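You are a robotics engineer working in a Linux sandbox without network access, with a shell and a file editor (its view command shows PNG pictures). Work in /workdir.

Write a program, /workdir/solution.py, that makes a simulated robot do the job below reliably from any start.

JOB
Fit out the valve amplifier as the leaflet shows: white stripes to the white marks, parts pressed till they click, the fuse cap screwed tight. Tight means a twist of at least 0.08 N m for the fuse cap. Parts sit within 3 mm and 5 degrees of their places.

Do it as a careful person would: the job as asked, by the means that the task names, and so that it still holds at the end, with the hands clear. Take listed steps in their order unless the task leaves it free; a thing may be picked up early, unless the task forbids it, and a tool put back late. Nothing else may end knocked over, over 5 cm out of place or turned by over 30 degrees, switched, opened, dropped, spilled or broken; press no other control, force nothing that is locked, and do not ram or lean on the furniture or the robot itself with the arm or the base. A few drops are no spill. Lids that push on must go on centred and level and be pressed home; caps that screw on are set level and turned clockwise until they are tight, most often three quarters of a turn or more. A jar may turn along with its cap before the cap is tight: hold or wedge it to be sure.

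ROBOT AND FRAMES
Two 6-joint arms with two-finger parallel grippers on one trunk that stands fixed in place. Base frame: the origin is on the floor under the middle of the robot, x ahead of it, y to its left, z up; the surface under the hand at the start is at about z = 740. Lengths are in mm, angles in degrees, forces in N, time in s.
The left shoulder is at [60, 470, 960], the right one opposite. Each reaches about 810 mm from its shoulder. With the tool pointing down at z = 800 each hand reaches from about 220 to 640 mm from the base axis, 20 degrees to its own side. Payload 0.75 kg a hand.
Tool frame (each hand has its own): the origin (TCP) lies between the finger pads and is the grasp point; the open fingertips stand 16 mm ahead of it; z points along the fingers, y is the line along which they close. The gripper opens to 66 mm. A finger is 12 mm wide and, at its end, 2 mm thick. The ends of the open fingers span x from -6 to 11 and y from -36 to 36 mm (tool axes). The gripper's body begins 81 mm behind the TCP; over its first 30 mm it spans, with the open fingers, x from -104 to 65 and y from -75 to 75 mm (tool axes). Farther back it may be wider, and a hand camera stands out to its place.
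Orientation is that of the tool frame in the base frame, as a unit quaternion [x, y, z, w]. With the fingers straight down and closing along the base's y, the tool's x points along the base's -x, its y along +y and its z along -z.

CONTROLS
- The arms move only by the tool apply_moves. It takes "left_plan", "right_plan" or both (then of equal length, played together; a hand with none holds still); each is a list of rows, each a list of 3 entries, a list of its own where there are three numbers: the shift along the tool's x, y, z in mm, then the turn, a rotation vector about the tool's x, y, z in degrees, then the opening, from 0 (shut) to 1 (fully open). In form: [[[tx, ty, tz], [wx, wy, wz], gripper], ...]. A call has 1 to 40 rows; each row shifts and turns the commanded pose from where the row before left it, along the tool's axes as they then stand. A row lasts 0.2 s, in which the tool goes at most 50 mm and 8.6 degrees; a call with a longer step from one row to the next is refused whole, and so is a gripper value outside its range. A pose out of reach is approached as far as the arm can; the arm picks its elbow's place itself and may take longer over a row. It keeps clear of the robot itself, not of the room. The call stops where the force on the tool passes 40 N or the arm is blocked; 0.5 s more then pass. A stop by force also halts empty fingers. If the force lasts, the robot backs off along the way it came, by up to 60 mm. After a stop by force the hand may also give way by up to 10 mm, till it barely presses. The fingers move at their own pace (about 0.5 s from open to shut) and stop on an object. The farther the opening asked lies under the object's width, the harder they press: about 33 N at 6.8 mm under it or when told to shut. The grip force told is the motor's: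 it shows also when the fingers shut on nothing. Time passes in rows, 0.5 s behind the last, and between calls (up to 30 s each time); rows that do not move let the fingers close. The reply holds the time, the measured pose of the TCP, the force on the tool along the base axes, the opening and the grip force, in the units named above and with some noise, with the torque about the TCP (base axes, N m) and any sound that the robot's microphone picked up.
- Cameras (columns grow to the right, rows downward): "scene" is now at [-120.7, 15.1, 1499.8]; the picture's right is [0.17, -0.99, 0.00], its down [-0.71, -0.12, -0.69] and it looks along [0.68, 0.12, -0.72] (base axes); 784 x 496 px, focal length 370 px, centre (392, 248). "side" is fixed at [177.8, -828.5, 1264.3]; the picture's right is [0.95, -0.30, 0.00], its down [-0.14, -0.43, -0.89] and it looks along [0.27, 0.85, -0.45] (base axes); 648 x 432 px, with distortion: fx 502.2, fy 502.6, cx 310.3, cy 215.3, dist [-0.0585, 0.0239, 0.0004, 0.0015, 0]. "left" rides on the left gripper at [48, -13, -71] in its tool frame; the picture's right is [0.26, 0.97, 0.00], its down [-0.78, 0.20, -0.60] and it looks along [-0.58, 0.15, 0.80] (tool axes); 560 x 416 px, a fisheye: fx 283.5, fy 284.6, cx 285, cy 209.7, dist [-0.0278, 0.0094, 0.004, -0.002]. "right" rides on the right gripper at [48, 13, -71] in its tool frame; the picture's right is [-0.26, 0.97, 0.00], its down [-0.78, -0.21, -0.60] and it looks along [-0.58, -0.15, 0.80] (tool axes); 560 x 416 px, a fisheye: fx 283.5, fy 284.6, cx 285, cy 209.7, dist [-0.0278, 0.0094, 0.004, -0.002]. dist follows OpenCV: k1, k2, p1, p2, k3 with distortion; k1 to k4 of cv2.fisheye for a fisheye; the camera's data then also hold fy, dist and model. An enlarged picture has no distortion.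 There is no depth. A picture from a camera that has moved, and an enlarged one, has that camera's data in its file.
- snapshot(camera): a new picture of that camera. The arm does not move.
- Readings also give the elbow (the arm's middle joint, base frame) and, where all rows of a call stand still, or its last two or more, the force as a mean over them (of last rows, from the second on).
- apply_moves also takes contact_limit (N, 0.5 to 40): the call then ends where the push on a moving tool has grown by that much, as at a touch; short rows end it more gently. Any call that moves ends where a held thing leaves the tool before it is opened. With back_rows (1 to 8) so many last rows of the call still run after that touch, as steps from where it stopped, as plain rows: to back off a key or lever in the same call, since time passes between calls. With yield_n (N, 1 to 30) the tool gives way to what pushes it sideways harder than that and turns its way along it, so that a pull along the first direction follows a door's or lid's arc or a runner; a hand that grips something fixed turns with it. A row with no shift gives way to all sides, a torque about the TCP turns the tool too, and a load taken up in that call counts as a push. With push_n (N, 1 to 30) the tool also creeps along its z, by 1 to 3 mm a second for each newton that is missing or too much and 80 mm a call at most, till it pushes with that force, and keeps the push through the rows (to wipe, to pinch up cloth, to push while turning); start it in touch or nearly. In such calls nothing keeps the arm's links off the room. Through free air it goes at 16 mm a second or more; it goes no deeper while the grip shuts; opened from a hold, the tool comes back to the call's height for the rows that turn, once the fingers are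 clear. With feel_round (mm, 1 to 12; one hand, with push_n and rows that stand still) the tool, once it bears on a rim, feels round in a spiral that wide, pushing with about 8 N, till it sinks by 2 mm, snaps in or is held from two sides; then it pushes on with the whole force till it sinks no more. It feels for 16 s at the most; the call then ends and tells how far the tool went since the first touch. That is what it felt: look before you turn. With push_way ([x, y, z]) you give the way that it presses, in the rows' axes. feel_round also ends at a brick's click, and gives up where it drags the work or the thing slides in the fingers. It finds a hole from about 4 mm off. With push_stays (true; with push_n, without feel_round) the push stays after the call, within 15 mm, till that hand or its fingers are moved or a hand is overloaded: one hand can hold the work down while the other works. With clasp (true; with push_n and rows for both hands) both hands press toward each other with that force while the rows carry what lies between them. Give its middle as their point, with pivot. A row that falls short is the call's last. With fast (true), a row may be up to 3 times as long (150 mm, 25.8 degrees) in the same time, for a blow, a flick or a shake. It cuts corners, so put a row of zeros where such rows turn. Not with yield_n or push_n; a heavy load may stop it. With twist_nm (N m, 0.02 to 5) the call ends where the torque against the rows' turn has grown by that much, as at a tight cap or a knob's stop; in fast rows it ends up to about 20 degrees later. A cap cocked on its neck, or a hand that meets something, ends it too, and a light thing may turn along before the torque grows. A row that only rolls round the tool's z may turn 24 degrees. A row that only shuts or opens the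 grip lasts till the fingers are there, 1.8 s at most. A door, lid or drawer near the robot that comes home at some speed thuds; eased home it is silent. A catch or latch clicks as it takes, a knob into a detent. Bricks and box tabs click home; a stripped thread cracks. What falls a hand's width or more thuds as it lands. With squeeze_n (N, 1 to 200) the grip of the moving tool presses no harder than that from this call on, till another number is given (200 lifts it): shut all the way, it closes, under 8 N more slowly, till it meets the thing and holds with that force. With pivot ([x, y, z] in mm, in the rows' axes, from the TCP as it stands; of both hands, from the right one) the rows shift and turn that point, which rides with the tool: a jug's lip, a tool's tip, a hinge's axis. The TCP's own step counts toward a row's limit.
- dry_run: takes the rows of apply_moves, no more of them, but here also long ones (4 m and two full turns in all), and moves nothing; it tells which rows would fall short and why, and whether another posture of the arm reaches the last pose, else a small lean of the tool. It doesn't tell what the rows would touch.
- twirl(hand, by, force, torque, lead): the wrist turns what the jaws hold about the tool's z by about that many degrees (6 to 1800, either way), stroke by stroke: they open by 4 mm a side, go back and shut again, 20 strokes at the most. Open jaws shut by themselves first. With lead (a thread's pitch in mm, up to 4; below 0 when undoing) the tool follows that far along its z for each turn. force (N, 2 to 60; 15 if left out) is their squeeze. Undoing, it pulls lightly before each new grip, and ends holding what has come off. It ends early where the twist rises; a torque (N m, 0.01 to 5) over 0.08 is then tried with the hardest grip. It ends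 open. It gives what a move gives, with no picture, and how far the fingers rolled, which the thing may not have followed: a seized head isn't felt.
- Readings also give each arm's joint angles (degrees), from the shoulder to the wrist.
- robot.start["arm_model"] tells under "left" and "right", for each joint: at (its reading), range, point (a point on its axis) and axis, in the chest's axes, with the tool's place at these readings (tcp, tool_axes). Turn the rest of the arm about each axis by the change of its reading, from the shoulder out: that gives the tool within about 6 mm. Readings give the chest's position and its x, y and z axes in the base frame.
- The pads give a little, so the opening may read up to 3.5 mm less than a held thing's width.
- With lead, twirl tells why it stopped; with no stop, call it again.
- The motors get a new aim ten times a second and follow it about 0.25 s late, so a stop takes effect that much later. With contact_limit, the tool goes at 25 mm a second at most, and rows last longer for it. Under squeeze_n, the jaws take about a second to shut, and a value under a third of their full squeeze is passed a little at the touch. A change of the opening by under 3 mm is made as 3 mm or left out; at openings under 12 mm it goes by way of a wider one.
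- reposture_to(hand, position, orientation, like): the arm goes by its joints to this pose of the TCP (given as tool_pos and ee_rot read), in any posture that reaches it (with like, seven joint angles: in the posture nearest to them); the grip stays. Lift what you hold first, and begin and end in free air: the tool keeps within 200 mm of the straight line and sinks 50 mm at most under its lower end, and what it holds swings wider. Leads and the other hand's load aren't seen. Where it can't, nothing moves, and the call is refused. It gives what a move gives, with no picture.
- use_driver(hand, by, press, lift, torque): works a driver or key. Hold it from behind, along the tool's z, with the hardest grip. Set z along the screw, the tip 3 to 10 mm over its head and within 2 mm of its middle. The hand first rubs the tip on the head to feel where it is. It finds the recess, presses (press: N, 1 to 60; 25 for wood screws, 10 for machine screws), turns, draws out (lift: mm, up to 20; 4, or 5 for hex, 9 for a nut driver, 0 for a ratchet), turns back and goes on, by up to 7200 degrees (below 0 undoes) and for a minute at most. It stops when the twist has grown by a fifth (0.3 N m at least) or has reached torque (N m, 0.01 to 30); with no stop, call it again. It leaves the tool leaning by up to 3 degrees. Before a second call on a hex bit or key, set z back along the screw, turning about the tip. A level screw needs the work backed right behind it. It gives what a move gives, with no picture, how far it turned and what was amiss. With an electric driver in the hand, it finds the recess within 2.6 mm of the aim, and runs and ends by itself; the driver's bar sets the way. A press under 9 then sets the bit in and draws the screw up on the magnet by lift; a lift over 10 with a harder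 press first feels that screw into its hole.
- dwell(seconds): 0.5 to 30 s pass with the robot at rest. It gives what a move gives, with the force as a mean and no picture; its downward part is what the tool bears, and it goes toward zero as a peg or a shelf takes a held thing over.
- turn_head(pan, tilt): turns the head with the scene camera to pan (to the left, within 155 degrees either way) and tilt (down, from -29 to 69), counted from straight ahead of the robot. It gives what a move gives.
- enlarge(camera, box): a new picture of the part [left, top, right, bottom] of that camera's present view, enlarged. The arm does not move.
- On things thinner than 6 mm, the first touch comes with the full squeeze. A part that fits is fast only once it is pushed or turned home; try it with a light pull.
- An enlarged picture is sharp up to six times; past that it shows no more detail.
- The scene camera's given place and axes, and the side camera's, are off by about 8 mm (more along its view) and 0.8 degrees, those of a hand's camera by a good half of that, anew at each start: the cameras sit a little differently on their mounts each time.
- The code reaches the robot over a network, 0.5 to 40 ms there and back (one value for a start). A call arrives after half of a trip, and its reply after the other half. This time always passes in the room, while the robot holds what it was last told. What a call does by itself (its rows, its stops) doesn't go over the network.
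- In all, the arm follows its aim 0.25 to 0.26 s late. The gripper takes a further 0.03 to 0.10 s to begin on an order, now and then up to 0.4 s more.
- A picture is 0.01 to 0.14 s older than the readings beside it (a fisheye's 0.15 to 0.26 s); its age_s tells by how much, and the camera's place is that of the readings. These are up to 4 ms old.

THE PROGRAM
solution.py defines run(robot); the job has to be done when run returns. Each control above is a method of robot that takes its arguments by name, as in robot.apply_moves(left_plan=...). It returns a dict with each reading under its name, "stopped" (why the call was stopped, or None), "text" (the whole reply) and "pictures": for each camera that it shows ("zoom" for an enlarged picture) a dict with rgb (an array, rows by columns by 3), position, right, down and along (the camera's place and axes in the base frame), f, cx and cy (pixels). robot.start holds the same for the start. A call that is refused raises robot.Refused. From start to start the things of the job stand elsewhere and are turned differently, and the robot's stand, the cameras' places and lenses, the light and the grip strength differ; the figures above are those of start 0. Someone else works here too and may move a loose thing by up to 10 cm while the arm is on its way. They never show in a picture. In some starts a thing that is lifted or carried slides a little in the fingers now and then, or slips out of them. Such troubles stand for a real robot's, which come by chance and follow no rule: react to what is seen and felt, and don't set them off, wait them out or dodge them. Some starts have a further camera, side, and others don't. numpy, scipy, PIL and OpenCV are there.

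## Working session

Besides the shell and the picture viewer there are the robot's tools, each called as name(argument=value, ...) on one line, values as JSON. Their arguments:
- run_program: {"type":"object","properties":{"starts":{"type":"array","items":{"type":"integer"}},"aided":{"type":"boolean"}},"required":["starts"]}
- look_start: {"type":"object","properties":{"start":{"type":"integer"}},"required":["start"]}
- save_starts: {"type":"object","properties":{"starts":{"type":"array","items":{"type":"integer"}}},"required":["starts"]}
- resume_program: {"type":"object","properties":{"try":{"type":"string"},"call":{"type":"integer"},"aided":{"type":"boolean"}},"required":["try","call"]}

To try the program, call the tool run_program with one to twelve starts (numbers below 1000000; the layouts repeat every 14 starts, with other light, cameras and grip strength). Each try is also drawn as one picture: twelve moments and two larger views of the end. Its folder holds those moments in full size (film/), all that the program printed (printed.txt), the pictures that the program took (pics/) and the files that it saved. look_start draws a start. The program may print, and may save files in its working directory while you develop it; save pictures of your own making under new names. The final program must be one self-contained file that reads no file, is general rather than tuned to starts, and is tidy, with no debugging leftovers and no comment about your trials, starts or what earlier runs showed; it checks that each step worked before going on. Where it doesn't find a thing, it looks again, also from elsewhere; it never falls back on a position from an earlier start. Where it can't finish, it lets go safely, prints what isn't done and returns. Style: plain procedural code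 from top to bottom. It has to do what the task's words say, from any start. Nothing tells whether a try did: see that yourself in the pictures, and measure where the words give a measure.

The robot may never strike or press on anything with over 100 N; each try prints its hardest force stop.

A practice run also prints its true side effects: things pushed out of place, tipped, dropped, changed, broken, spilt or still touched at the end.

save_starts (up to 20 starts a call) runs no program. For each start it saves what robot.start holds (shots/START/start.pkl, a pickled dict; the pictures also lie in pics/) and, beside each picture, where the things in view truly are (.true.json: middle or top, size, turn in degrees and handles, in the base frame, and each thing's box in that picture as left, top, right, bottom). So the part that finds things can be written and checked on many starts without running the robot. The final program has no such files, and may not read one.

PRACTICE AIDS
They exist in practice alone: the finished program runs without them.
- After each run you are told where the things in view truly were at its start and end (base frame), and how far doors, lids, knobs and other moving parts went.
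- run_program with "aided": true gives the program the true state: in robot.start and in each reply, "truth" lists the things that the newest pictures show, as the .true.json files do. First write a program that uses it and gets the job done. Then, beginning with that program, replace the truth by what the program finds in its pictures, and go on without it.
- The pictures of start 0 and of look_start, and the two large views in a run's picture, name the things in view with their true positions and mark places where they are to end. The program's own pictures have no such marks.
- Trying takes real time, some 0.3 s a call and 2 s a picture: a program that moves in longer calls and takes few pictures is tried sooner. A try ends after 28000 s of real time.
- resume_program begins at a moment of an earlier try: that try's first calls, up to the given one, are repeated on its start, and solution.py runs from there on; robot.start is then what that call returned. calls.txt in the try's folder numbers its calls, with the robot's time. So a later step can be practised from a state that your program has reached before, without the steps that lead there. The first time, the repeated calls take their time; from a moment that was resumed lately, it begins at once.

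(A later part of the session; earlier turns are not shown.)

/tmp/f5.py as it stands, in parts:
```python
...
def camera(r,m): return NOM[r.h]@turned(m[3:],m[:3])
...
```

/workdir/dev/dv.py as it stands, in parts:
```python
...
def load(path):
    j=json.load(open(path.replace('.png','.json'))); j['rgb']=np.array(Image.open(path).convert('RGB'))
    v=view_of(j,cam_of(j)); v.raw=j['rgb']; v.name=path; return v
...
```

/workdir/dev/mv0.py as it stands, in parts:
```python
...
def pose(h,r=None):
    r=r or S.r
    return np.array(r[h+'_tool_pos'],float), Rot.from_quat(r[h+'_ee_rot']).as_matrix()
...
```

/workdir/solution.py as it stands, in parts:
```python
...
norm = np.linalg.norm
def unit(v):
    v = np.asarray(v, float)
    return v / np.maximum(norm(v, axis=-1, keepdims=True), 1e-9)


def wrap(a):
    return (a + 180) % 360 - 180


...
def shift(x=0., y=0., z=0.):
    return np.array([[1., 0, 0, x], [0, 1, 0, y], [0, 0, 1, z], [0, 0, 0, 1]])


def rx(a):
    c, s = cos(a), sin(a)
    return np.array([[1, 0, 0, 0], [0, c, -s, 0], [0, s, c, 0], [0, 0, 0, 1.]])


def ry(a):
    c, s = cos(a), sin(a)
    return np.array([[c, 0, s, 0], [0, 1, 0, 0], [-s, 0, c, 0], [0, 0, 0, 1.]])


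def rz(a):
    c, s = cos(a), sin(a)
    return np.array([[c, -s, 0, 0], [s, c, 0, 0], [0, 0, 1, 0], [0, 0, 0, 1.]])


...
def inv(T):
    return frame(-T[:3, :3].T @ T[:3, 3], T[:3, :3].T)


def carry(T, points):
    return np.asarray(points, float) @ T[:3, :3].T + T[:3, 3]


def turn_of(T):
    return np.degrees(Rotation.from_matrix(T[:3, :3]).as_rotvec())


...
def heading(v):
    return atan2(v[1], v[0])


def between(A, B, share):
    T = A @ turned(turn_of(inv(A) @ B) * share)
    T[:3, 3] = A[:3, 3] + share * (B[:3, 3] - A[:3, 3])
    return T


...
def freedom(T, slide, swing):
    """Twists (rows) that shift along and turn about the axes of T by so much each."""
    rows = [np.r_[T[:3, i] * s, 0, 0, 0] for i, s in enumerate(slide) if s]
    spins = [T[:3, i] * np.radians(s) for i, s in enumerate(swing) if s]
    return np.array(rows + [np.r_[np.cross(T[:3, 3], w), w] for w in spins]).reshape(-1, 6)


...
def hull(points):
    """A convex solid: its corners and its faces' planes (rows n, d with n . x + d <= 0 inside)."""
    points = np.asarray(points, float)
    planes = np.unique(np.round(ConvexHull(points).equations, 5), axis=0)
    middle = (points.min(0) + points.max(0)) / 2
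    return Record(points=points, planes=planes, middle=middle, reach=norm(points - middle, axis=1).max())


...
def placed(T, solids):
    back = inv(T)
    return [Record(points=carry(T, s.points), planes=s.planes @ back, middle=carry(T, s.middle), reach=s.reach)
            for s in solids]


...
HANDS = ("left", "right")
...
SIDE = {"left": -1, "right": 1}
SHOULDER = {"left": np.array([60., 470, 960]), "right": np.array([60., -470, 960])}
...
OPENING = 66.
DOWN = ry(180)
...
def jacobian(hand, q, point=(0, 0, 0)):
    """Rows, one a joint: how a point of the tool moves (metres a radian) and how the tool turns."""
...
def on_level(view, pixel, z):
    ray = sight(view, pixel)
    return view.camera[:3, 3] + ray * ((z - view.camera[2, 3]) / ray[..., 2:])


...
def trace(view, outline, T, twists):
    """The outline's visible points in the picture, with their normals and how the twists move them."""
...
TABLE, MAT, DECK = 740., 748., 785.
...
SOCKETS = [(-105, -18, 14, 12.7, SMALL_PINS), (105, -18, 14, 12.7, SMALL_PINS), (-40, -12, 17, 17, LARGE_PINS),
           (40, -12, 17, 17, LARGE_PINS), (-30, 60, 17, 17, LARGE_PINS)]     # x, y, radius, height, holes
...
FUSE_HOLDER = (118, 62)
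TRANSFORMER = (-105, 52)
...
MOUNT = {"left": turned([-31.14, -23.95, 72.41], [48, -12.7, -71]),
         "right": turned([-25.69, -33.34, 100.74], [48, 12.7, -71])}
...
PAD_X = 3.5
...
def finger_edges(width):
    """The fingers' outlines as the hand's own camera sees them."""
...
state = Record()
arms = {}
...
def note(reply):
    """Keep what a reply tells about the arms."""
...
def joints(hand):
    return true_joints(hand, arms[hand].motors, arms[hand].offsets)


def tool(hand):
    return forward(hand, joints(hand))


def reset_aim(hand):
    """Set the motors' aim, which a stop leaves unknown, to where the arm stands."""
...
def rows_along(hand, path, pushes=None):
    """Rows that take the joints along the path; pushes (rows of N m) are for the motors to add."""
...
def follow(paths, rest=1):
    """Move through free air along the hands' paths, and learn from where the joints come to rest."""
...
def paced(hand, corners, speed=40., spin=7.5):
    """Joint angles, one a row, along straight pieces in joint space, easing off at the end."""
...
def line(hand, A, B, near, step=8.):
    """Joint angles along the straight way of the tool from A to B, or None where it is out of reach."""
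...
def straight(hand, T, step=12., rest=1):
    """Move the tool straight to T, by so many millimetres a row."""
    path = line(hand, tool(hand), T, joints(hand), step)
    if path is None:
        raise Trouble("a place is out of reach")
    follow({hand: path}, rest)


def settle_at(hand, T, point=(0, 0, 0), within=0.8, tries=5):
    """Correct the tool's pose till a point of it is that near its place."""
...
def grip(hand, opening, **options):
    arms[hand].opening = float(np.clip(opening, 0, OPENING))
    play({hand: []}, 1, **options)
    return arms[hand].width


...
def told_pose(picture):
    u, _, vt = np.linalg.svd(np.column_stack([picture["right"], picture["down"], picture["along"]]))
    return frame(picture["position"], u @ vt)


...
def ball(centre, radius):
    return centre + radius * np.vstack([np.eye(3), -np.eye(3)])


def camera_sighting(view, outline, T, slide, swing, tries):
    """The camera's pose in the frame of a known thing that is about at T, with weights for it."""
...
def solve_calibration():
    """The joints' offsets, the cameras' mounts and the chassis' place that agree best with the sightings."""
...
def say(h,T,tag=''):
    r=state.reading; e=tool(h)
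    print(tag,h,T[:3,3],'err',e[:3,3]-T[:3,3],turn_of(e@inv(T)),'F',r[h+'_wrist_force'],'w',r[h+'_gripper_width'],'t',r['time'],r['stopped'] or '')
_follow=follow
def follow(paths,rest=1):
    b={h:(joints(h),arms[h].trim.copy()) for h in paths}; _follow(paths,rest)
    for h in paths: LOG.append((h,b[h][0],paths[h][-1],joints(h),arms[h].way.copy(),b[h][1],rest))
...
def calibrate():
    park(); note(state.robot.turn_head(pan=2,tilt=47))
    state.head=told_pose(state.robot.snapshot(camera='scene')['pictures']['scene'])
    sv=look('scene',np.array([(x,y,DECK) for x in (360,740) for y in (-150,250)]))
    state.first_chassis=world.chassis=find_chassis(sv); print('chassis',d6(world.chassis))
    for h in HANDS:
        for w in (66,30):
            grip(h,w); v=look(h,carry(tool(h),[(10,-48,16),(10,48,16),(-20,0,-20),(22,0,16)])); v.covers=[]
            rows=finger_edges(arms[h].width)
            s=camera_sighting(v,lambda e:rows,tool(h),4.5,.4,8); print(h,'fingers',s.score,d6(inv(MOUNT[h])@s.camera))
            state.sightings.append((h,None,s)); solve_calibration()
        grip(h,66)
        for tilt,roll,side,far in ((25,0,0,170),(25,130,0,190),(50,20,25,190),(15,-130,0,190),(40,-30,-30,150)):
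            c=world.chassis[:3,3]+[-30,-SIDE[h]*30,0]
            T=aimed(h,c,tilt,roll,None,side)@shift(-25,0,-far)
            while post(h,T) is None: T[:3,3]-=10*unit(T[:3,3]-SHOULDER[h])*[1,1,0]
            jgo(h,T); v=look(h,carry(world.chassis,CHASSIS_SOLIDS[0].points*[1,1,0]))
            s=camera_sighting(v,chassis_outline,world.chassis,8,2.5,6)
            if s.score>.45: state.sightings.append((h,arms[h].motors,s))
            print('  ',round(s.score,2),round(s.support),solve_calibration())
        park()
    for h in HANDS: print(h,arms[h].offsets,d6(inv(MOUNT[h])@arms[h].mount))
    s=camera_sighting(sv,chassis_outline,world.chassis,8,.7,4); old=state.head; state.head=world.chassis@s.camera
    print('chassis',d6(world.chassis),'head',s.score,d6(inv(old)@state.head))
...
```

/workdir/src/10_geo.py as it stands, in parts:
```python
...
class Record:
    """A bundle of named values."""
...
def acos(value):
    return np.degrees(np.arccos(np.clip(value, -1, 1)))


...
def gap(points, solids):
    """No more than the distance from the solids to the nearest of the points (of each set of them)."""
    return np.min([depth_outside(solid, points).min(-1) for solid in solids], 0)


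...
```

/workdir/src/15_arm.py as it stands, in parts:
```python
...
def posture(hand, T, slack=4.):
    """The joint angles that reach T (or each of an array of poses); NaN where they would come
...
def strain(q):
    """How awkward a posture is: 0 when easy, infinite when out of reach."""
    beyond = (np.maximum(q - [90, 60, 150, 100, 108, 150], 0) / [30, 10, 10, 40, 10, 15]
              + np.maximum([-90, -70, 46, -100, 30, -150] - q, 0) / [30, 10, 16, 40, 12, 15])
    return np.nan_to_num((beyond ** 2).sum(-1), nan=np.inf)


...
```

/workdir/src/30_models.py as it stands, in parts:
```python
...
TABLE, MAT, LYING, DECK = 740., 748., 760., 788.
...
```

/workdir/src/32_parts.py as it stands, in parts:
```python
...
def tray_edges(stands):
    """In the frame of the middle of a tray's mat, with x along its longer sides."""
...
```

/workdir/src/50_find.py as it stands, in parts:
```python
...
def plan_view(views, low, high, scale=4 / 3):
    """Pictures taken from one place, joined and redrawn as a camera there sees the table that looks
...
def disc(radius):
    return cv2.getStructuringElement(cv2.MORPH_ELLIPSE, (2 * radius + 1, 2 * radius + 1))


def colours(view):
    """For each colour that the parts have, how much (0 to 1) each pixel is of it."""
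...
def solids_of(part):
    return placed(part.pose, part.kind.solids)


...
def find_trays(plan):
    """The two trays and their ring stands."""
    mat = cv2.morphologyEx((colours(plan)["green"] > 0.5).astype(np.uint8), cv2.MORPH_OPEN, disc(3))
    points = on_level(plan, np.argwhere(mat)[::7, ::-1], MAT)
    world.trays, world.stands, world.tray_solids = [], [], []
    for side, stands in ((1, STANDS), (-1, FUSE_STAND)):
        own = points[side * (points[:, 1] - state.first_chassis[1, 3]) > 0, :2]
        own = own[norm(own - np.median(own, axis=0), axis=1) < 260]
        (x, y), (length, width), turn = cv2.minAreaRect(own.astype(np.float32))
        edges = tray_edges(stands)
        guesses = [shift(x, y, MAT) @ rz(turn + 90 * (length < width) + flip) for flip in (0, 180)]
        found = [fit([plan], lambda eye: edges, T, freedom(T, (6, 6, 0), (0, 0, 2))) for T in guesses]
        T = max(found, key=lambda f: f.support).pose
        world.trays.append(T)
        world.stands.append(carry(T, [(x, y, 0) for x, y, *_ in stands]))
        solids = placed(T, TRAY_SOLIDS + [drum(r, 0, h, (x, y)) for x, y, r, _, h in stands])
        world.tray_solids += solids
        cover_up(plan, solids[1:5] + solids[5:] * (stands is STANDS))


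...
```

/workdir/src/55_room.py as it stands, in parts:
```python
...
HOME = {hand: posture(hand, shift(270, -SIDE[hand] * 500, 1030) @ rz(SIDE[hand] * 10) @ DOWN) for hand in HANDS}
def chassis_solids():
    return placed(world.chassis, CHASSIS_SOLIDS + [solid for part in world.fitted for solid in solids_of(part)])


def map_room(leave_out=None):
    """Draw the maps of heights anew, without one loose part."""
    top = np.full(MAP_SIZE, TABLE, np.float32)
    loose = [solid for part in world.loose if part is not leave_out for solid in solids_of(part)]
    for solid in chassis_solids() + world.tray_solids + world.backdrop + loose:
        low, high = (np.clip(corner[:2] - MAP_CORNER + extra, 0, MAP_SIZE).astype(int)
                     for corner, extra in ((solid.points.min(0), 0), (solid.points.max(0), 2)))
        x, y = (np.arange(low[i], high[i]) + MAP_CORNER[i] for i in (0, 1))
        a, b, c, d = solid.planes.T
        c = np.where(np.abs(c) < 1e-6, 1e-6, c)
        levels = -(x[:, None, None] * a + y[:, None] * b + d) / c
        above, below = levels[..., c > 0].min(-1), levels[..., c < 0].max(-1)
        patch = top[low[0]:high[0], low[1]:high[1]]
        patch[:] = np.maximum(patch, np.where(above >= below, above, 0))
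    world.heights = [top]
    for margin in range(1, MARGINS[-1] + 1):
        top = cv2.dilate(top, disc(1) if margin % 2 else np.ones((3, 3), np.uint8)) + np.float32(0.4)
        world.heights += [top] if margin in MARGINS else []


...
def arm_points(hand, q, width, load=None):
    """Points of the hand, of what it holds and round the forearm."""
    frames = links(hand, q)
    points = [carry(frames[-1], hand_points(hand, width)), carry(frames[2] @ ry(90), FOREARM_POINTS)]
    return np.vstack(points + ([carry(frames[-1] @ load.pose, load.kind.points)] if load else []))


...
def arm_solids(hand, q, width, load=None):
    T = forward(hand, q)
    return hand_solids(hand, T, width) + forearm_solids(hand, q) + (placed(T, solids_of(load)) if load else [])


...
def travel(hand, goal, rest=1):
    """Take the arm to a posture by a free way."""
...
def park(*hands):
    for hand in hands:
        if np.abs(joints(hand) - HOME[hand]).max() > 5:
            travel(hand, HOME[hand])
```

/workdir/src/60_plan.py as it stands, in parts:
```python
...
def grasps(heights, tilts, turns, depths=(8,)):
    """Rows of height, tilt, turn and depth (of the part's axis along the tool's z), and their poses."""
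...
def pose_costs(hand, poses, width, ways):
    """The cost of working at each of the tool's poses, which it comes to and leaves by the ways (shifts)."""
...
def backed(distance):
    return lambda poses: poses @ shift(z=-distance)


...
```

```bash
cd /workdir; cat > src/65_start.py <<'E'


# ---------------------------------------------------------------------------------------------
# Getting the lie of the land
# ---------------------------------------------------------------------------------------------
FOOTPRINT = np.array([(x, y, 0) for x in (-152, 152) for y in (-100, 100)], float)


def begin(robot):
    state.robot, state.heard, state.lenses = robot, [], robot.start["pictures"]
    world.fitted, world.loose = [], []
    for hand in HANDS:
        arms[hand] = Record(offsets=np.zeros(7), mount=MOUNT[hand], trim=np.zeros((2, 6)), opening=OPENING, load=None)
    note(robot.start)
    for hand in HANDS:
        reset_aim(hand)
    follow({hand: paced(hand, [joints(hand), HOME[hand]]) for hand in HANDS})
    note(robot.turn_head(pan=2, tilt=47))
    state.head = told_pose(robot.snapshot(camera="scene")["pictures"]["scene"])


def largest_patch(mask):
    """The pixels of the largest patch in a mask."""
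    count, labels, sizes, _ = cv2.connectedComponentsWithStats(mask.astype(np.uint8))
    if count < 2:
        raise Trouble("a thing is not in view")
    return np.argwhere(labels == 1 + sizes[1:, 4].argmax())[:, ::-1]


def chassis_view(camera, T, points=FOOTPRINT * 1.15):
    view = look(camera, carry(T, points))
    view.covers += [solid for part in world.fitted for solid in placed(T, solids_of(part))]
    return view


def find_chassis():
    """Find the chassis anywhere on the table with the scene camera."""
    view = look("scene", np.array([(x, y, DECK) for x in (230, 760) for y in (-170, 280)]))
    r, g, b = view.rgb.transpose(2, 0, 1)
    red = ((r > 1.7 * g) & (r > 1.7 * b) & (r > 60) & (g < 1.35 * b + 8)).astype(np.uint8)
    red = cv2.morphologyEx(cv2.morphologyEx(red, cv2.MORPH_OPEN, disc(1)), cv2.MORPH_CLOSE, disc(4))
    (x, y), _, turn = cv2.minAreaRect(on_level(view, largest_patch(red), DECK)[:, :2].astype(np.float32))
    view, found = look("scene", ball(np.array([x + 15, y, DECK]), 210)[[0, 1, 3, 4]]), []
    covers = view.covers
    for T in [shift(x + 15, y, DECK) @ rz(turn + quarter) for quarter in (0, 90, 180, 270)]:
        view.covers = covers + [solid for part in world.fitted for solid in placed(T, solids_of(part))]
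        found.append(fit([view], chassis_outline, T, freedom(T, (10, 10, 0), (0, 0, 2)), 4, 2))
    best = max(found, key=lambda f: f.support)
    if best.score < 0.3:
        raise Trouble("the chassis is not in view")
    world.chassis = best.pose


def check_chassis():
    """Look where the chassis is now; tell by how much it has moved."""
    before = world.chassis
    found = fit([chassis_view("scene", before)], chassis_outline, before, freedom(before, (6, 6, 0), (0, 0, 2)), 4)
    world.chassis = found.pose
    if found.score < 0.4:
        park(*HANDS)
        find_chassis()
    return norm(carry(world.chassis, FOOTPRINT) - carry(before, FOOTPRINT), axis=1).max()


def aimed(hand, point, tilt, roll, side):
    """The tool's pose at a point, leaning away from the shoulder."""
    return shift(*point) @ rz(heading(point - SHOULDER[hand])) @ ry(-tilt) @ rx(side) @ DOWN @ rz(roll)


def calibrate():
    """Find the joints' offsets and the cameras' places from pictures of the fingers and the chassis."""
    find_chassis()
    state.first_chassis, state.sightings, state.calibration = world.chassis, [], np.zeros(29)
    for hand in HANDS:
        for opening in (30, OPENING):
            edges = finger_edges(grip(hand, opening))
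            view = look(hand, carry(tool(hand), [(10, -48, 16), (10, 48, 16), (-20, 0, -20), (22, 0, 16)]))
            view.covers = []
            state.sightings.append((hand, None, camera_sighting(view, lambda eye: edges, tool(hand), 4.5, 0.4, 8)))
            solve_calibration()
        for tilt, roll, side, far in ((25, 0, 0, 170), (25, 130, 0, 190), (50, 20, 25, 190), (15, -130, 0, 190),
                                      (40, -30, -30, 150)):
            T = aimed(hand, world.chassis[:3, 3] - [30, SIDE[hand] * 30, 0], tilt, roll, side) @ shift(-25, 0, -far)
            inward = unit(SHOULDER[hand] - T[:3, 3]) * [1, 1, 0]
            postures = posture(hand, np.array([shift(*inward * d) @ T for d in range(0, 300, 10)]))
            for q in postures[postures[:, 4] > 10][:1]:
                follow({hand: paced(hand, [joints(hand), q])}, 2)
                seen = camera_sighting(chassis_view(hand, world.chassis), chassis_outline, world.chassis, 8, 2.5, 6)
                if seen.score > 0.45:
                    state.sightings.append((hand, arms[hand].motors, seen))
                misfits = solve_calibration()
        follow({hand: paced(hand, [joints(hand), HOME[hand]])})
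    seen = camera_sighting(chassis_view("scene", world.chassis), chassis_outline, world.chassis, 8, 0.7, 4)
    moved = norm(carry(state.head @ inv(seen.camera), FOOTPRINT) - carry(state.first_chassis, FOOTPRINT), axis=1).mean()
    if seen.score < 0.4 or moved > 12 or len(misfits) < 11:
        raise Trouble("the chassis did not stay in view")
    state.head = world.chassis @ seen.camera


def survey(jobs):
    """Look the whole table over for the trays, the leaflet and the parts that the jobs need."""
    park(*HANDS)
    tiles = [look("scene", np.array([(x, y, LYING) for x in xs for y in ys]))
             for xs in ((240, 540), (510, 830)) for ys in ((200, 570), (-130, 240), (-470, -90))]
    tiles[0].covers += chassis_solids()
    plan = plan_view(tiles, (230, -480), (840, 580))
    find_trays(plan)
    paper = on_level(plan, largest_patch(cv2.erode(colours(plan)["pale"], disc(4)) > 0.5)[::5], TABLE)
    world.backdrop = []
    if paper[:, 0].min() > 680:
        world.backdrop = [hull(np.vstack([paper, paper + [150, 0, 0], paper + [150, 0, 300], paper + [60, 0, 300]]) - 6 * X)]
    world.loose = find_parts(plan, [job.kind for job in jobs])
    map_room()
E
cat > src/70_slide.py <<'E'


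# ---------------------------------------------------------------------------------------------
# Drawing the chassis up to where the hands can work on it from above
# ---------------------------------------------------------------------------------------------
PAD = np.array([PAD_X, 0, 8])
HANDLES = ([((x, y), max(height - 4.5, 11.5), 2 * radius, range(0, 360, 15)) for x, y, radius, height, _ in SOCKETS]
           + [(TRANSFORMER, 26, 50, (90, 270)), (FUSE_HOLDER, 14, 18, range(0, 360, 15))])   # place, height, width, turns


def chassis_goal():
    """Square to the table's front edge, between the trays."""
    yaw = heading(world.chassis[:3, 0])
    yaw += np.clip(90 * round(yaw / 90) - yaw, -15, 15)
    corners = carry(rz(yaw), FOOTPRINT)
    left, right = (carry(T, TRAY_SOLIDS[0].points)[:, 1] for T in world.trays)
    low, high = right.max() + 16 - corners[:, 1].min(), left.min() - 16 - corners[:, 1].max()
    y = np.clip(25, low, high) if low < high else (low + high) / 2
    return shift(248 - corners[:, 0].min(), y, DECK) @ rz(yaw)


def way_to_go(T, goal):
    return norm(carry(goal, FOOTPRINT) - carry(T, FOOTPRINT), axis=1).max()


def handle_options(hand, goal):
    """For each of the chassis' stout features, a hand's best grasps for sliding it to the goal."""
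    pull, options = unit(goal[:3, 3] - world.chassis[:3, 3]), []
    for place, height, width, turns in HANDLES:
        rows, holds = grasps([height], range(-56, 57, 8), turns)
        holds = shift(*place) @ holds
        poses = world.chassis @ holds
        cost = (pose_costs(hand, poses, width + 12, [backed(40), lambda T: between(world.chassis, goal, 0.5) @ holds])
                + strain(posture(hand, goal @ holds)) + (rows[:, 1] / 45) ** 2 + 2 * (1 - (poses[:, :3, 1] @ pull) ** 2))
        options += [Record(hold=holds[i], cost=cost[i], width=width, point=carry(poses[i], PAD))
                    for i in np.argsort(cost)[:12:2] if cost[i] < 20]
    return options


def choose_handles(goal):
    """Two grasps, well apart, that share the pull about evenly."""
    pull, pairs = unit(goal[:3, 3] - world.chassis[:3, 3]), []
    for a, b in itertools.product(*(handle_options(hand, goal) for hand in HANDS)):
        span = b.point - a.point
        if norm(span) > 110:
            couple = np.cross((a.point + b.point) / 2 - world.chassis[:3, 3], pull)[2] / norm(span)
            pairs.append((a.cost + b.cost + 8 * abs(couple) + 400 / norm(span), a, b))
    for _, *pair in sorted(pairs, key=lambda entry: entry[0])[:150]:
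        left, right = (posture(hand, world.chassis @ handle.hold) for hand, handle in zip(HANDS, pair))
        if gap(arm_points("left", left, OPENING), arm_solids("right", right, OPENING)) > 30:
            return dict(zip(HANDS, pair))
    return None


def drag(goal):
    """With both hands on the chassis, pull it along by as much force as it turns out to take."""
    start = world.chassis
    holds = {hand: inv(start) @ tool(hand) for hand in HANDS}
    widths = {hand: arms[hand].width for hand in HANDS}
    first = here = np.array([carry(tool(hand), PAD) for hand in HANDS])
    pulls = np.array([4 * unit(goal[:3, 3] - start[:3, 3])] * 2)
    for _ in range(35):
        left = way_to_go(world.chassis, goal)
        if left < 8 or any(abs(arms[hand].width - widths[hand]) > 4 for hand in HANDS):
            break
        want, plans = between(world.chassis, goal, min(1, 22 / left)), {}
        for hand, pull in zip(HANDS, pulls):
            path = line(hand, world.chassis @ holds[hand], want @ holds[hand], 8)
            plans[hand] = rows_along(hand, path, [jacobian(hand, q, PAD)[:, :3] @ pull for q in path])
        play(plans, 0)
        wanted = carry(want @ inv(world.chassis), here)
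        here = np.array([carry(tool(hand), PAD) for hand in HANDS])
        pulls += 0.11 * (wanted - here) * [1, 1, 0]
        pulls *= np.minimum(1, 24 / norm(pulls, axis=1))[:, None]
        turn = rz(heading(here[1] - here[0]) - heading(first[1] - first[0]))
        world.chassis = shift(*here.mean(0)[:2]) @ turn @ shift(*-first.mean(0)[:2]) @ start
    play({hand: rows_along(hand, line(hand, tool(hand), world.chassis @ holds[hand], 8)) for hand in HANDS})


def slide_chassis():
    for _ in range(5):
        goal = chassis_goal()
        if way_to_go(world.chassis, goal) < 22:
            return
        map_room()
        stops = (between(world.chassis, goal, share) for share in (1, 0.6, 0.3))
        stop, handles = next(((T, h) for T in stops for h in [choose_handles(T)] if h), (None, None))
        if not handles:
            raise Trouble("there is no hold on the chassis")
        for hand, handle in handles.items():
            arms[hand].opening = handle.width + 12
            travel(hand, posture(hand, world.chassis @ handle.hold @ shift(z=-40)))
            straight(hand, world.chassis @ handle.hold, 8)
            settle_at(hand, world.chassis @ handle.hold, PAD, 1.5)
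        for hand in HANDS:
            grip(hand, 0)
        if all(arms[hand].width > handle.width - 6 for hand, handle in handles.items()):
            drag(stop)
        for hand, handle in handles.items():
            grip(hand, handle.width + 14)
        map_room()
        for hand in HANDS:
            withdraw(hand)
        park(*HANDS)
        check_chassis()
E
cat >> src/55_room.py <<'E'


def withdraw(hand, height=40):
    """Take the hand straight up, or else back, as far as it reaches."""
    T = tool(hand)
    for goal in (shift(z=height) @ T, shift(z=height / 2) @ T @ shift(z=-height / 2), T @ shift(z=-height)):
        if np.abs(posture(hand, goal, 1) - joints(hand)).max() < 50:
            return straight(hand, goal, 10, 0)
E
python - <<'E'
import re
p='/workdir/src/50_find.py'; s=open(p).read()
s=s.replace('''cv2.MORPH_OPEN, disc(3))
    points = on_level(plan, np.argwhere(mat)''','''cv2.MORPH_OPEN, disc(9))
    points = on_level(plan, np.argwhere(mat)''')
s=s.replace('''        own = points[side * (points[:, 1] - state.first_chassis[1, 3]) > 0, :2]
''','''        own = points[side * (points[:, 1] - world.chassis[1, 3]) > 0, :2]
        if len(own) < 500:
            raise Trouble("a tray is not in view")
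''')
open(p,'w').write(s)
E
cat > dev/wrap.py <<'E'

# ======================= development wrappers =======================
import pickle, time, os, sys, io, contextlib, traceback, builtins
np.set_printoptions(precision=1, suppress=True, linewidth=220)
cv2.setNumThreads(1)
KINDS={k.name:k for k in SEARCH_ORDER}
def d6(T): return np.r_[T[:3,3],turn_of(T)]
DEV=Record(calls=0,views=0,out=None,ims=[],truth=None)
def log(*a):
    DEV.out.write('%6.1f #%d '%(state.reading['time'] if hasattr(state,'reading') else 0,DEV.calls)+' '.join(('%.2f'%x if isinstance(x,float) else str(x)) for x in a)+'\n'); DEV.out.flush()
def print(*a): log('PRINT',*a); builtins.print(*a)
class Proxy:
    def __init__(s,r): s.r=r; s.start=r.start; s.Refused=r.Refused
    def __getattr__(s,n):
        f=getattr(s.r,n)
        def g(**k):
            DEV.calls+=1
            r=f(**k)
            odd=[l for l in r['text'].splitlines() if not any(l.startswith(p) for p in ('time','left_','right_','chest','head pan','truth'))] if n not in('enlarge','snapshot') else []
            if odd or r.get('stopped'): log('  TEXT',n,r.get('stopped'),' | '.join(odd)[:400])
            if 'truth' in r: DEV.truth=r['truth']
            return r
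        return g
class Pk(pickle.Pickler):
    def persistent_id(s,o):
        if isinstance(o,Record) and hasattr(o,'profile'): return o.name
    def reducer_override(s,o):
        if isinstance(o,Record): return (dict,(),None,None,iter(list(vars(o).items())+[('__rec__',1)]))
        return NotImplemented
class Up(pickle.Unpickler):
    def persistent_load(s,n): return KINDS[n]
def revive(o,memo):
    if id(o) in memo: return memo[id(o)]
    if isinstance(o,dict):
        if '__rec__' in o:
            r=memo[id(o)]=Record(); vars(r).update({k:revive(v,memo) for k,v in o.items() if k!='__rec__'}); return r
        return {k:revive(v,memo) for k,v in o.items()}
    if isinstance(o,(list,tuple)): return type(o)(revive(v,memo) for v in o)
    return o
def dump(o,name):
    with open(name,'wb') as f: Pk(f).dump(o)
def undump(name): return revive(Up(open(name,'rb')).load(),{})
def snapshot_state():
    return dict(state={k:v for k,v in vars(state).items() if k not in('robot','reading','lenses')},lenses={c:{k:(v if k!='rgb' else v.shape) for k,v in l.items()} for c,l in state.lenses.items()},
                world={k:v for k,v in vars(world).items() if k!='heights'},arms=arms,calls=DEV.calls,views=DEV.views)
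def checkpoint(tag):
    dump(snapshot_state(),'ck%04d.pkl'%DEV.calls); log('CHECKPOINT',tag)
def restore(name):
    D=undump(name); vars(state).update(D['state']); vars(world).update(D['world']); arms.update(D['arms'])
    state.lenses={c:{**l,'rgb':np.zeros(l['rgb'],np.uint8)} for c,l in D['lenses'].items()}
    DEV.calls,DEV.views=D['calls'],D['views']
    if hasattr(world,'backdrop'): map_room()
def overlay(view,items):
    im=np.ascontiguousarray(np.asarray(view.raw).astype(np.uint8)).copy()
    for outline,T,col in items:
        for p in trace(view,outline,T,np.zeros((1,6))).pixels: cv2.circle(im,(int(p[0]*16),int(p[1]*16)),13,col,-1,cv2.LINE_AA,4)
    return im
def keep_image(name,im): cv2.imwrite(name,im[...,::-1],[cv2.IMWRITE_JPEG_QUALITY,92])
_look,_fit=look,fit
def look(camera,points):
    v=_look(camera,points); DEV.views+=1; v.id=DEV.views; v.items=[]; v.cam=camera
    os.makedirs('v',exist_ok=True)
    dump(dict(png=cv2.imencode('.png',np.asarray(v.raw))[1],camera=v.camera,f=v.f,centre=v.centre,covers=v.covers,cam=camera,tools={h:tool(h) for h in HANDS},loads={h:arms[h].load for h in HANDS},
              chassis=getattr(world,'chassis',None),fitted=world.fitted,loose=world.loose,by=sys._getframe(1).f_code.co_name,call=DEV.calls),'v/%03d.pkl'%v.id)
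    return v
def fit(views,outline,T,twists,*a,**k):
    r=_fit(views,outline,T,twists,*a,**k); v=views[0]
    if hasattr(v,'id'):
        who=sys._getframe(1).f_code.co_name
        log('  fit v%d %s %s score %.2f sup %d'%(v.id,v.cam,who,r.score,r.support),'moved',d6(inv(T)@r.pose))
        v.items.append((outline,r.pose,[(255,255,0),(0,255,255),(255,0,255)][len(v.items)%3]))
        im=overlay(v,v.items); cv2.putText(im,'%d %s %.2f'%(v.id,who,r.score),(4,16),0,.55,(255,255,0),1,cv2.LINE_AA); keep_image('v/%03d.jpg'%v.id,im)
    return r
_find_parts=find_parts
def find_parts(plan,wanted):
    t=time.process_time(); parts=_find_parts(plan,wanted); plan.free=None
    keep_image('survey%04d.jpg'%DEV.calls,np.rot90(overlay(plan,[(p.kind.outline,p.pose,(255,255,0)) for p in parts]+[(lambda e,st=st:tray_edges(st),T,(255,0,0)) for T,st in zip(world.trays,(STANDS,FUSE_STAND))])))
    log('survey %.0fs'%(time.process_time()-t),len(parts),'of',len(wanted),' '.join('%s/%s%d(%d,%d)'%(p.kind.name[:7],p.stance[0],p.score*100,*p.pose[:2,3]) for p in parts)); return parts
def traced(name,show=lambda r,*a,**k:''):
    f=globals()[name]
    def g(*a,**k):
        t=time.process_time(); r=f(*a,**k); log(name,[x if isinstance(x,(str,int)) else round(x,1) for x in a if isinstance(x,(str,int,float))],show(r,*a,**k),'cpu %.1f'%(time.process_time()-t)); return r
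    globals()[name]=g
def force(h): return np.array(state.reading[h+'_wrist_force'])
_Trouble=Trouble
class Trouble(_Trouble):
    def __init__(s,*a): super().__init__(*a); log('TROUBLE',*a,'in',[f.name for f in traceback.extract_stack()[-6:-1] if f.name!='g'])
def session(body):
    def run(robot):
        DEV.out=open('out.txt','w')
        try: body(Proxy(robot))
        except Exception: log('CRASH',traceback.format_exc()); builtins.print('CRASH',traceback.format_exc()[-300:])
        log('END cpu',time.process_time())
    return run
def resume(robot,name):
    state.robot=robot; restore(name); note(robot.start)
E
cat > dev/build.sh <<'E'
#!/bin/bash
cd /workdir; cat src/*.py dev/wrap.py "$@" > solution.py; python -m py_compile solution.py && wc -l solution.py
E
chmod +x dev/build.sh
cat > dev/y1.py <<'E'
traced('grip',lambda r,*a,**k:r); traced('travel'); traced('check_chassis',lambda r:(r,d6(world.chassis)))
traced('choose_handles',lambda r,g:r and [(h,carry(o.hold,PAD).round(),int(acos(-o.hold[2,2])),round(o.cost,1)) for h,o in r.items()])
_play=play
def play(plans,rest=1,**k):
    _play(plans,rest,**k)
    f=sys._getframe(1)
    if f.f_code.co_name=='drag': log('drag',d6(world.chassis)[[0,1,5]],'pulls',f.f_locals['pulls'][:,:2].ravel(),'F',force('left'),force('right'),'w',[arms[h].width for h in HANDS],'dev',*[d6(inv(world.chassis@f.f_locals['holds'][h])@tool(h))[3:] for h in HANDS],'z',[round(carry(tool(h),PAD)[2]-DECK,1) for h in HANDS])
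ALL=[COVER,FUSE,CAP,CAPACITOR,CAPACITOR,SMALL,SMALL,BROWN,SCREEN,SCREEN,LARGE,LARGE,BLACK_KNOB,GREY_KNOB,GREY_KNOB]
@session
def run(robot):
    begin(robot); calibrate(); log('chassis',d6(world.chassis))
    jobs=[Record(kind=k) for k in ALL]
    survey(jobs); checkpoint('surveyed'); log('goal',d6(chassis_goal()),'backdrop',[b.points.min(0) for b in world.backdrop])
    slide_chassis(); survey(jobs); checkpoint('slid')
E
dev/build.sh dev/y1.py; python - <<'E'
import sys; sys.path.insert(0,'/workdir')
import solution as S, numpy as np
S.arms['left']=S.Record(a=S.Record(kind=S.LARGE,x=[1,2]),b=np.eye(2)); S.dump(S.arms,'/tmp/x.pkl'); r=S.undump('/tmp/x.pkl'); print(r['left'].a.kind is S.LARGE, r['left'].b)
E
```

```text
1773 solution.py
True [[1. 0.]
 [0. 1.]]
```

run_program(starts=[6,5,10,0])

```text
start 6: the program ran to its end; ended at 170 s after 95 calls; force stops 0; side effects: none; picture: runs/014_start6/film.png
truly, at the start (base frame, mm): amplifier chassis middle [550.0, 60.0, 789.0], turned -90.0 degrees; fuse middle [567.0, -171.0, 764.0], turned -89.0 degrees; transformer cover middle [572.0, -292.0, 776.0], turned -137.0 degrees; large valve middle [528.0, 446.0, 767.0], turned 42.0 degrees; large valve middle [685.0, 267.0, 768.0], turned -179.0 degrees; brown-based valve middle [675.0, 366.0, 762.0], turned 143.0 degrees; small valve middle [557.0, 252.0, 762.0], turned -140.0 degrees; small valve middle [624.0, 416.0, 758.0], turned 175.0 degrees; valve screen middle [452.0, 365.0, 766.0], turned 39.0 degrees; valve screen middle [353.0, 465.0, 758.0], turned 80.0 degrees; capacitor middle [691.0, -312.0, 763.0], turned 147.0 degrees; capacitor middle [677.0, -208.0, 763.0], turned 73.0 degrees; grey knob middle [334.0, -69.0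, 749.0], turned 38.0 degrees; black knob middle [376.0, -345.0, 749.0], turned -81.0 degrees; grey knob middle [457.0, -345.0, 757.0], turned 164.0 degrees; fuse cap middle [616.0, -165.0, 760.0], turned 57.0 degrees
truly, at the end (base frame, mm): amplifier chassis middle [348.0, 55.0, 789.0], turned -90.0 degrees; fuse middle [567.0, -171.0, 764.0], turned -89.0 degrees; transformer cover middle [572.0, -292.0, 776.0], turned -137.0 degrees; large valve middle [528.0, 446.0, 767.0], turned 42.0 degrees; large valve middle [685.0, 267.0, 768.0], turned -179.0 degrees; brown-based valve middle [675.0, 366.0, 762.0], turned 143.0 degrees; small valve middle [557.0, 252.0, 762.0], turned -140.0 degrees; small valve middle [624.0, 416.0, 758.0], turned 175.0 degrees; valve screen middle [452.0, 365.0, 766.0], turned 39.0 degrees; valve screen middle [353.0, 465.0, 758.0], turned 80.0 degrees; capacitor middle [691.0, -312.0, 763.0], turned 147.0 degrees; capacitor middle [677.0, -208.0, 763.0], turned 73.0 degrees; grey knob middle [239.0, -69.0, 749.0], turned 45.0 degrees; black knob middle [376.0, -345.0, 749.0], turned -81.0 degrees; grey knob middle [457.0, -345.0, 757.0], turned 164.0 degrees; fuse cap middle [616.0, -165.0, 760.0], turned 57.0 degrees

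start 5: the program ran to its end; ended at 162 s after 85 calls; force stops 0; side effects: none; picture: runs/014_start5/film.png
truly, at the start (base frame, mm): amplifier chassis middle [535.0, 50.0, 789.0], turned -153.0 degrees; fuse middle [555.0, -180.0, 764.0], turned -90.0 degrees; transformer cover middle [555.0, -335.0, 776.0], turned -90.0 degrees; large valve middle [589.0, 402.0, 767.0], turned 37.0 degrees; large valve middle [700.0, 305.0, 767.0], turned -163.0 degrees; brown-based valve middle [646.0, 433.0, 762.0], turned -98.0 degrees; small valve middle [543.0, 295.0, 758.0], turned -110.0 degrees; small valve middle [770.0, 436.0, 750.0], turned 142.0 degrees; valve screen middle [336.0, 280.0, 758.0], turned 42.0 degrees; valve screen middle [454.0, 387.0, 766.0], turned -65.0 degrees; capacitor middle [605.0, -231.0, 763.0], turned -144.0 degrees; capacitor middle [665.0, -381.0, 763.0], turned 155.0 degrees; grey knob middle [377.0, -173.0, 749.0], turned 120.0 degrees; black knob middle [480.0, -291.0, 757.0], turned -37.0 degrees; grey knob middle [483.0, -358.0, 757.0], turned -125.0 degrees; fuse cap middle [612.0, -166.0, 760.0], turned -44.0 degrees
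truly, at the end (base frame, mm): amplifier chassis middle [394.0, 25.0, 789.0], turned -180.0 degrees; fuse middle [555.0, -180.0, 764.0], turned -90.0 degrees; transformer cover middle [555.0, -335.0, 776.0], turned -90.0 degrees; large valve middle [589.0, 402.0, 767.0], turned 37.0 degrees; large valve middle [700.0, 305.0, 767.0], turned -163.0 degrees; brown-based valve middle [646.0, 433.0, 762.0], turned -98.0 degrees; small valve middle [543.0, 295.0, 758.0], turned -110.0 degrees; small valve middle [770.0, 436.0, 750.0], turned 142.0 degrees; valve screen middle [336.0, 280.0, 758.0], turned 42.0 degrees; valve screen middle [454.0, 387.0, 766.0], turned -65.0 degrees; capacitor middle [605.0, -231.0, 763.0], turned -144.0 degrees; capacitor middle [665.0, -381.0, 763.0], turned 155.0 degrees; grey knob middle [377.0, -173.0, 749.0], turned 120.0 degrees; black knob middle [480.0, -291.0, 757.0], turned -37.0 degrees; grey knob middle [483.0, -358.0, 757.0], turned -125.0 degrees; fuse cap middle [612.0, -166.0, 760.0], turned -44.0 degrees
CRASH x,1) for x in a if isinstance(x,(str,int,float))],show(r,*a,**k),'cpu %.1f'%(time.process_time()-t)); return r
                             ~^^^^^^^^
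  File "solution.py", line 1258, in travel
    raise Trouble("there is no free way for the arm")
<run_path>.Trouble: there is no free way for the arm

start 10: the program ran to its end; ended at 138 s after 79 calls; force stops 0; side effects: none; picture: runs/014_start10/film.png
truly, at the start (base frame, mm): amplifier chassis middle [528.0, 93.0, 789.0], turned -2.0 degrees; fuse middle [560.0, -168.0, 764.0], turned -89.0 degrees; transformer cover middle [599.0, -306.0, 776.0], turned 87.0 degrees; large valve middle [549.0, 415.0, 767.0], turned -104.0 degrees; large valve middle [745.0, 379.0, 764.0], turned -67.0 degrees; brown-based valve middle [585.0, 255.0, 766.0], turned -129.0 degrees; small valve middle [545.0, 369.0, 758.0], turned -54.0 degrees; small valve middle [719.0, 322.0, 762.0], turned -82.0 degrees; valve screen middle [339.0, 278.0, 758.0], turned -63.0 degrees; valve screen middle [354.0, 383.0, 758.0], turned 114.0 degrees; capacitor middle [614.0, -179.0, 763.0], turned -91.0 degrees; capacitor middle [672.0, -343.0, 763.0], turned -168.0 degrees; grey knob middle [507.0, -192.0, 757.0], turned 41.0 degrees; black knob middle [450.0, -304.0, 757.0], turned 36.0 degrees; grey knob middle [345.0, -365.0, 749.0], turned -108.0 degrees; fuse cap middle [641.0, -240.0, 760.0], turned 169.0 degrees
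truly, at the end (base frame, mm): amplifier chassis middle [404.0, 23.0, 789.0], turned 0.0 degrees; fuse middle [560.0, -168.0, 764.0], turned -89.0 degrees; transformer cover middle [599.0, -306.0, 776.0], turned 87.0 degrees; large valve middle [549.0, 415.0, 767.0], turned -104.0 degrees; large valve middle [745.0, 379.0, 764.0], turned -67.0 degrees; brown-based valve middle [585.0, 255.0, 766.0], turned -129.0 degrees; small valve middle [545.0, 369.0, 758.0], turned -54.0 degrees; small valve middle [719.0, 322.0, 762.0], turned -82.0 degrees; valve screen middle [339.0, 278.0, 758.0], turned -63.0 degrees; valve screen middle [354.0, 383.0, 758.0], turned 114.0 degrees; capacitor middle [614.0, -179.0, 763.0], turned -91.0 degrees; capacitor middle [672.0, -343.0, 763.0], turned -168.0 degrees; grey knob middle [507.0, -192.0, 757.0], turned 41.0 degrees; black knob middle [450.0, -304.0, 757.0], turned 36.0 degrees; grey knob middle [345.0, -365.0, 749.0], turned -108.0 degrees; fuse cap middle [641.0, -240.0, 760.0], turned 169.0 degrees

start 0: the program ran to its end; ended at 74 s after 38 calls; force stops 0; side effects: none; picture: runs/014_start0/film.png
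truly, at the start (base frame, mm): amplifier chassis middle [620.0, 65.0, 789.0], turned 91.0 degrees; fuse middle [555.0, -180.0, 764.0], turned -90.0 degrees; transformer cover middle [598.0, -350.0, 776.0], turned 171.0 degrees; large valve middle [577.0, 293.0, 767.0], turned 38.0 degrees; large valve middle [684.0, 298.0, 767.0], turned -158.0 degrees; brown-based valve middle [708.0, 477.0, 765.0], turned 171.0 degrees; small valve middle [571.0, 358.0, 758.0], turned -146.0 degrees; small valve middle [594.0, 449.0, 758.0], turned -35.0 degrees; valve screen middle [468.0, 372.0, 766.0], turned -107.0 degrees; valve screen middle [319.0, 301.0, 758.0], turned -102.0 degrees; capacitor middle [523.0, -269.0, 763.0], turned -98.0 degrees; capacitor middle [571.0, -231.0, 763.0], turned -79.0 degrees; grey knob middle [311.0, -138.0, 749.0], turned -17.0 degrees; black knob middle [318.0, -238.0, 749.0], turned 93.0 degrees; grey knob middle [436.0, -377.0, 757.0], turned -26.0 degrees; fuse cap middle [654.0, -225.0, 760.0], turned -150.0 degrees
truly, at the end (base frame, mm): amplifier chassis middle [620.0, 65.0, 789.0], turned 91.0 degrees; fuse middle [555.0, -180.0, 764.0], turned -90.0 degrees; transformer cover middle [598.0, -350.0, 776.0], turned 171.0 degrees; large valve middle [577.0, 293.0, 767.0], turned 38.0 degrees; large valve middle [684.0, 298.0, 767.0], turned -158.0 degrees; brown-based valve middle [708.0, 477.0, 765.0], turned 171.0 degrees; small valve middle [571.0, 358.0, 758.0], turned -146.0 degrees; small valve middle [594.0, 449.0, 758.0], turned -35.0 degrees; valve screen middle [468.0, 372.0, 766.0], turned -107.0 degrees; valve screen middle [319.0, 301.0, 758.0], turned -102.0 degrees; capacitor middle [523.0, -269.0, 763.0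], turned -98.0 degrees; capacitor middle [571.0, -231.0, 763.0], turned -79.0 degrees; grey knob middle [311.0, -138.0, 749.0], turned -17.0 degrees; black knob middle [318.0, -238.0, 749.0], turned 93.0 degrees; grey knob middle [436.0, -377.0, 757.0], turned -26.0 degrees; fuse cap middle [654.0, -225.0, 760.0], turned -150.0 degrees
CRASH ^^^^^^^^^^^^
  File "solution.py", line 1770, in run
    begin(robot); calibrate(); log('chassis',d6(world.chassis))
                  ~~~~~~~~~^^
  File "solution.py", line 1541, in calibrate
    raise Trouble("the chassis did not stay in view")
<run_path>.Trouble: the chassis did not stay in view
```

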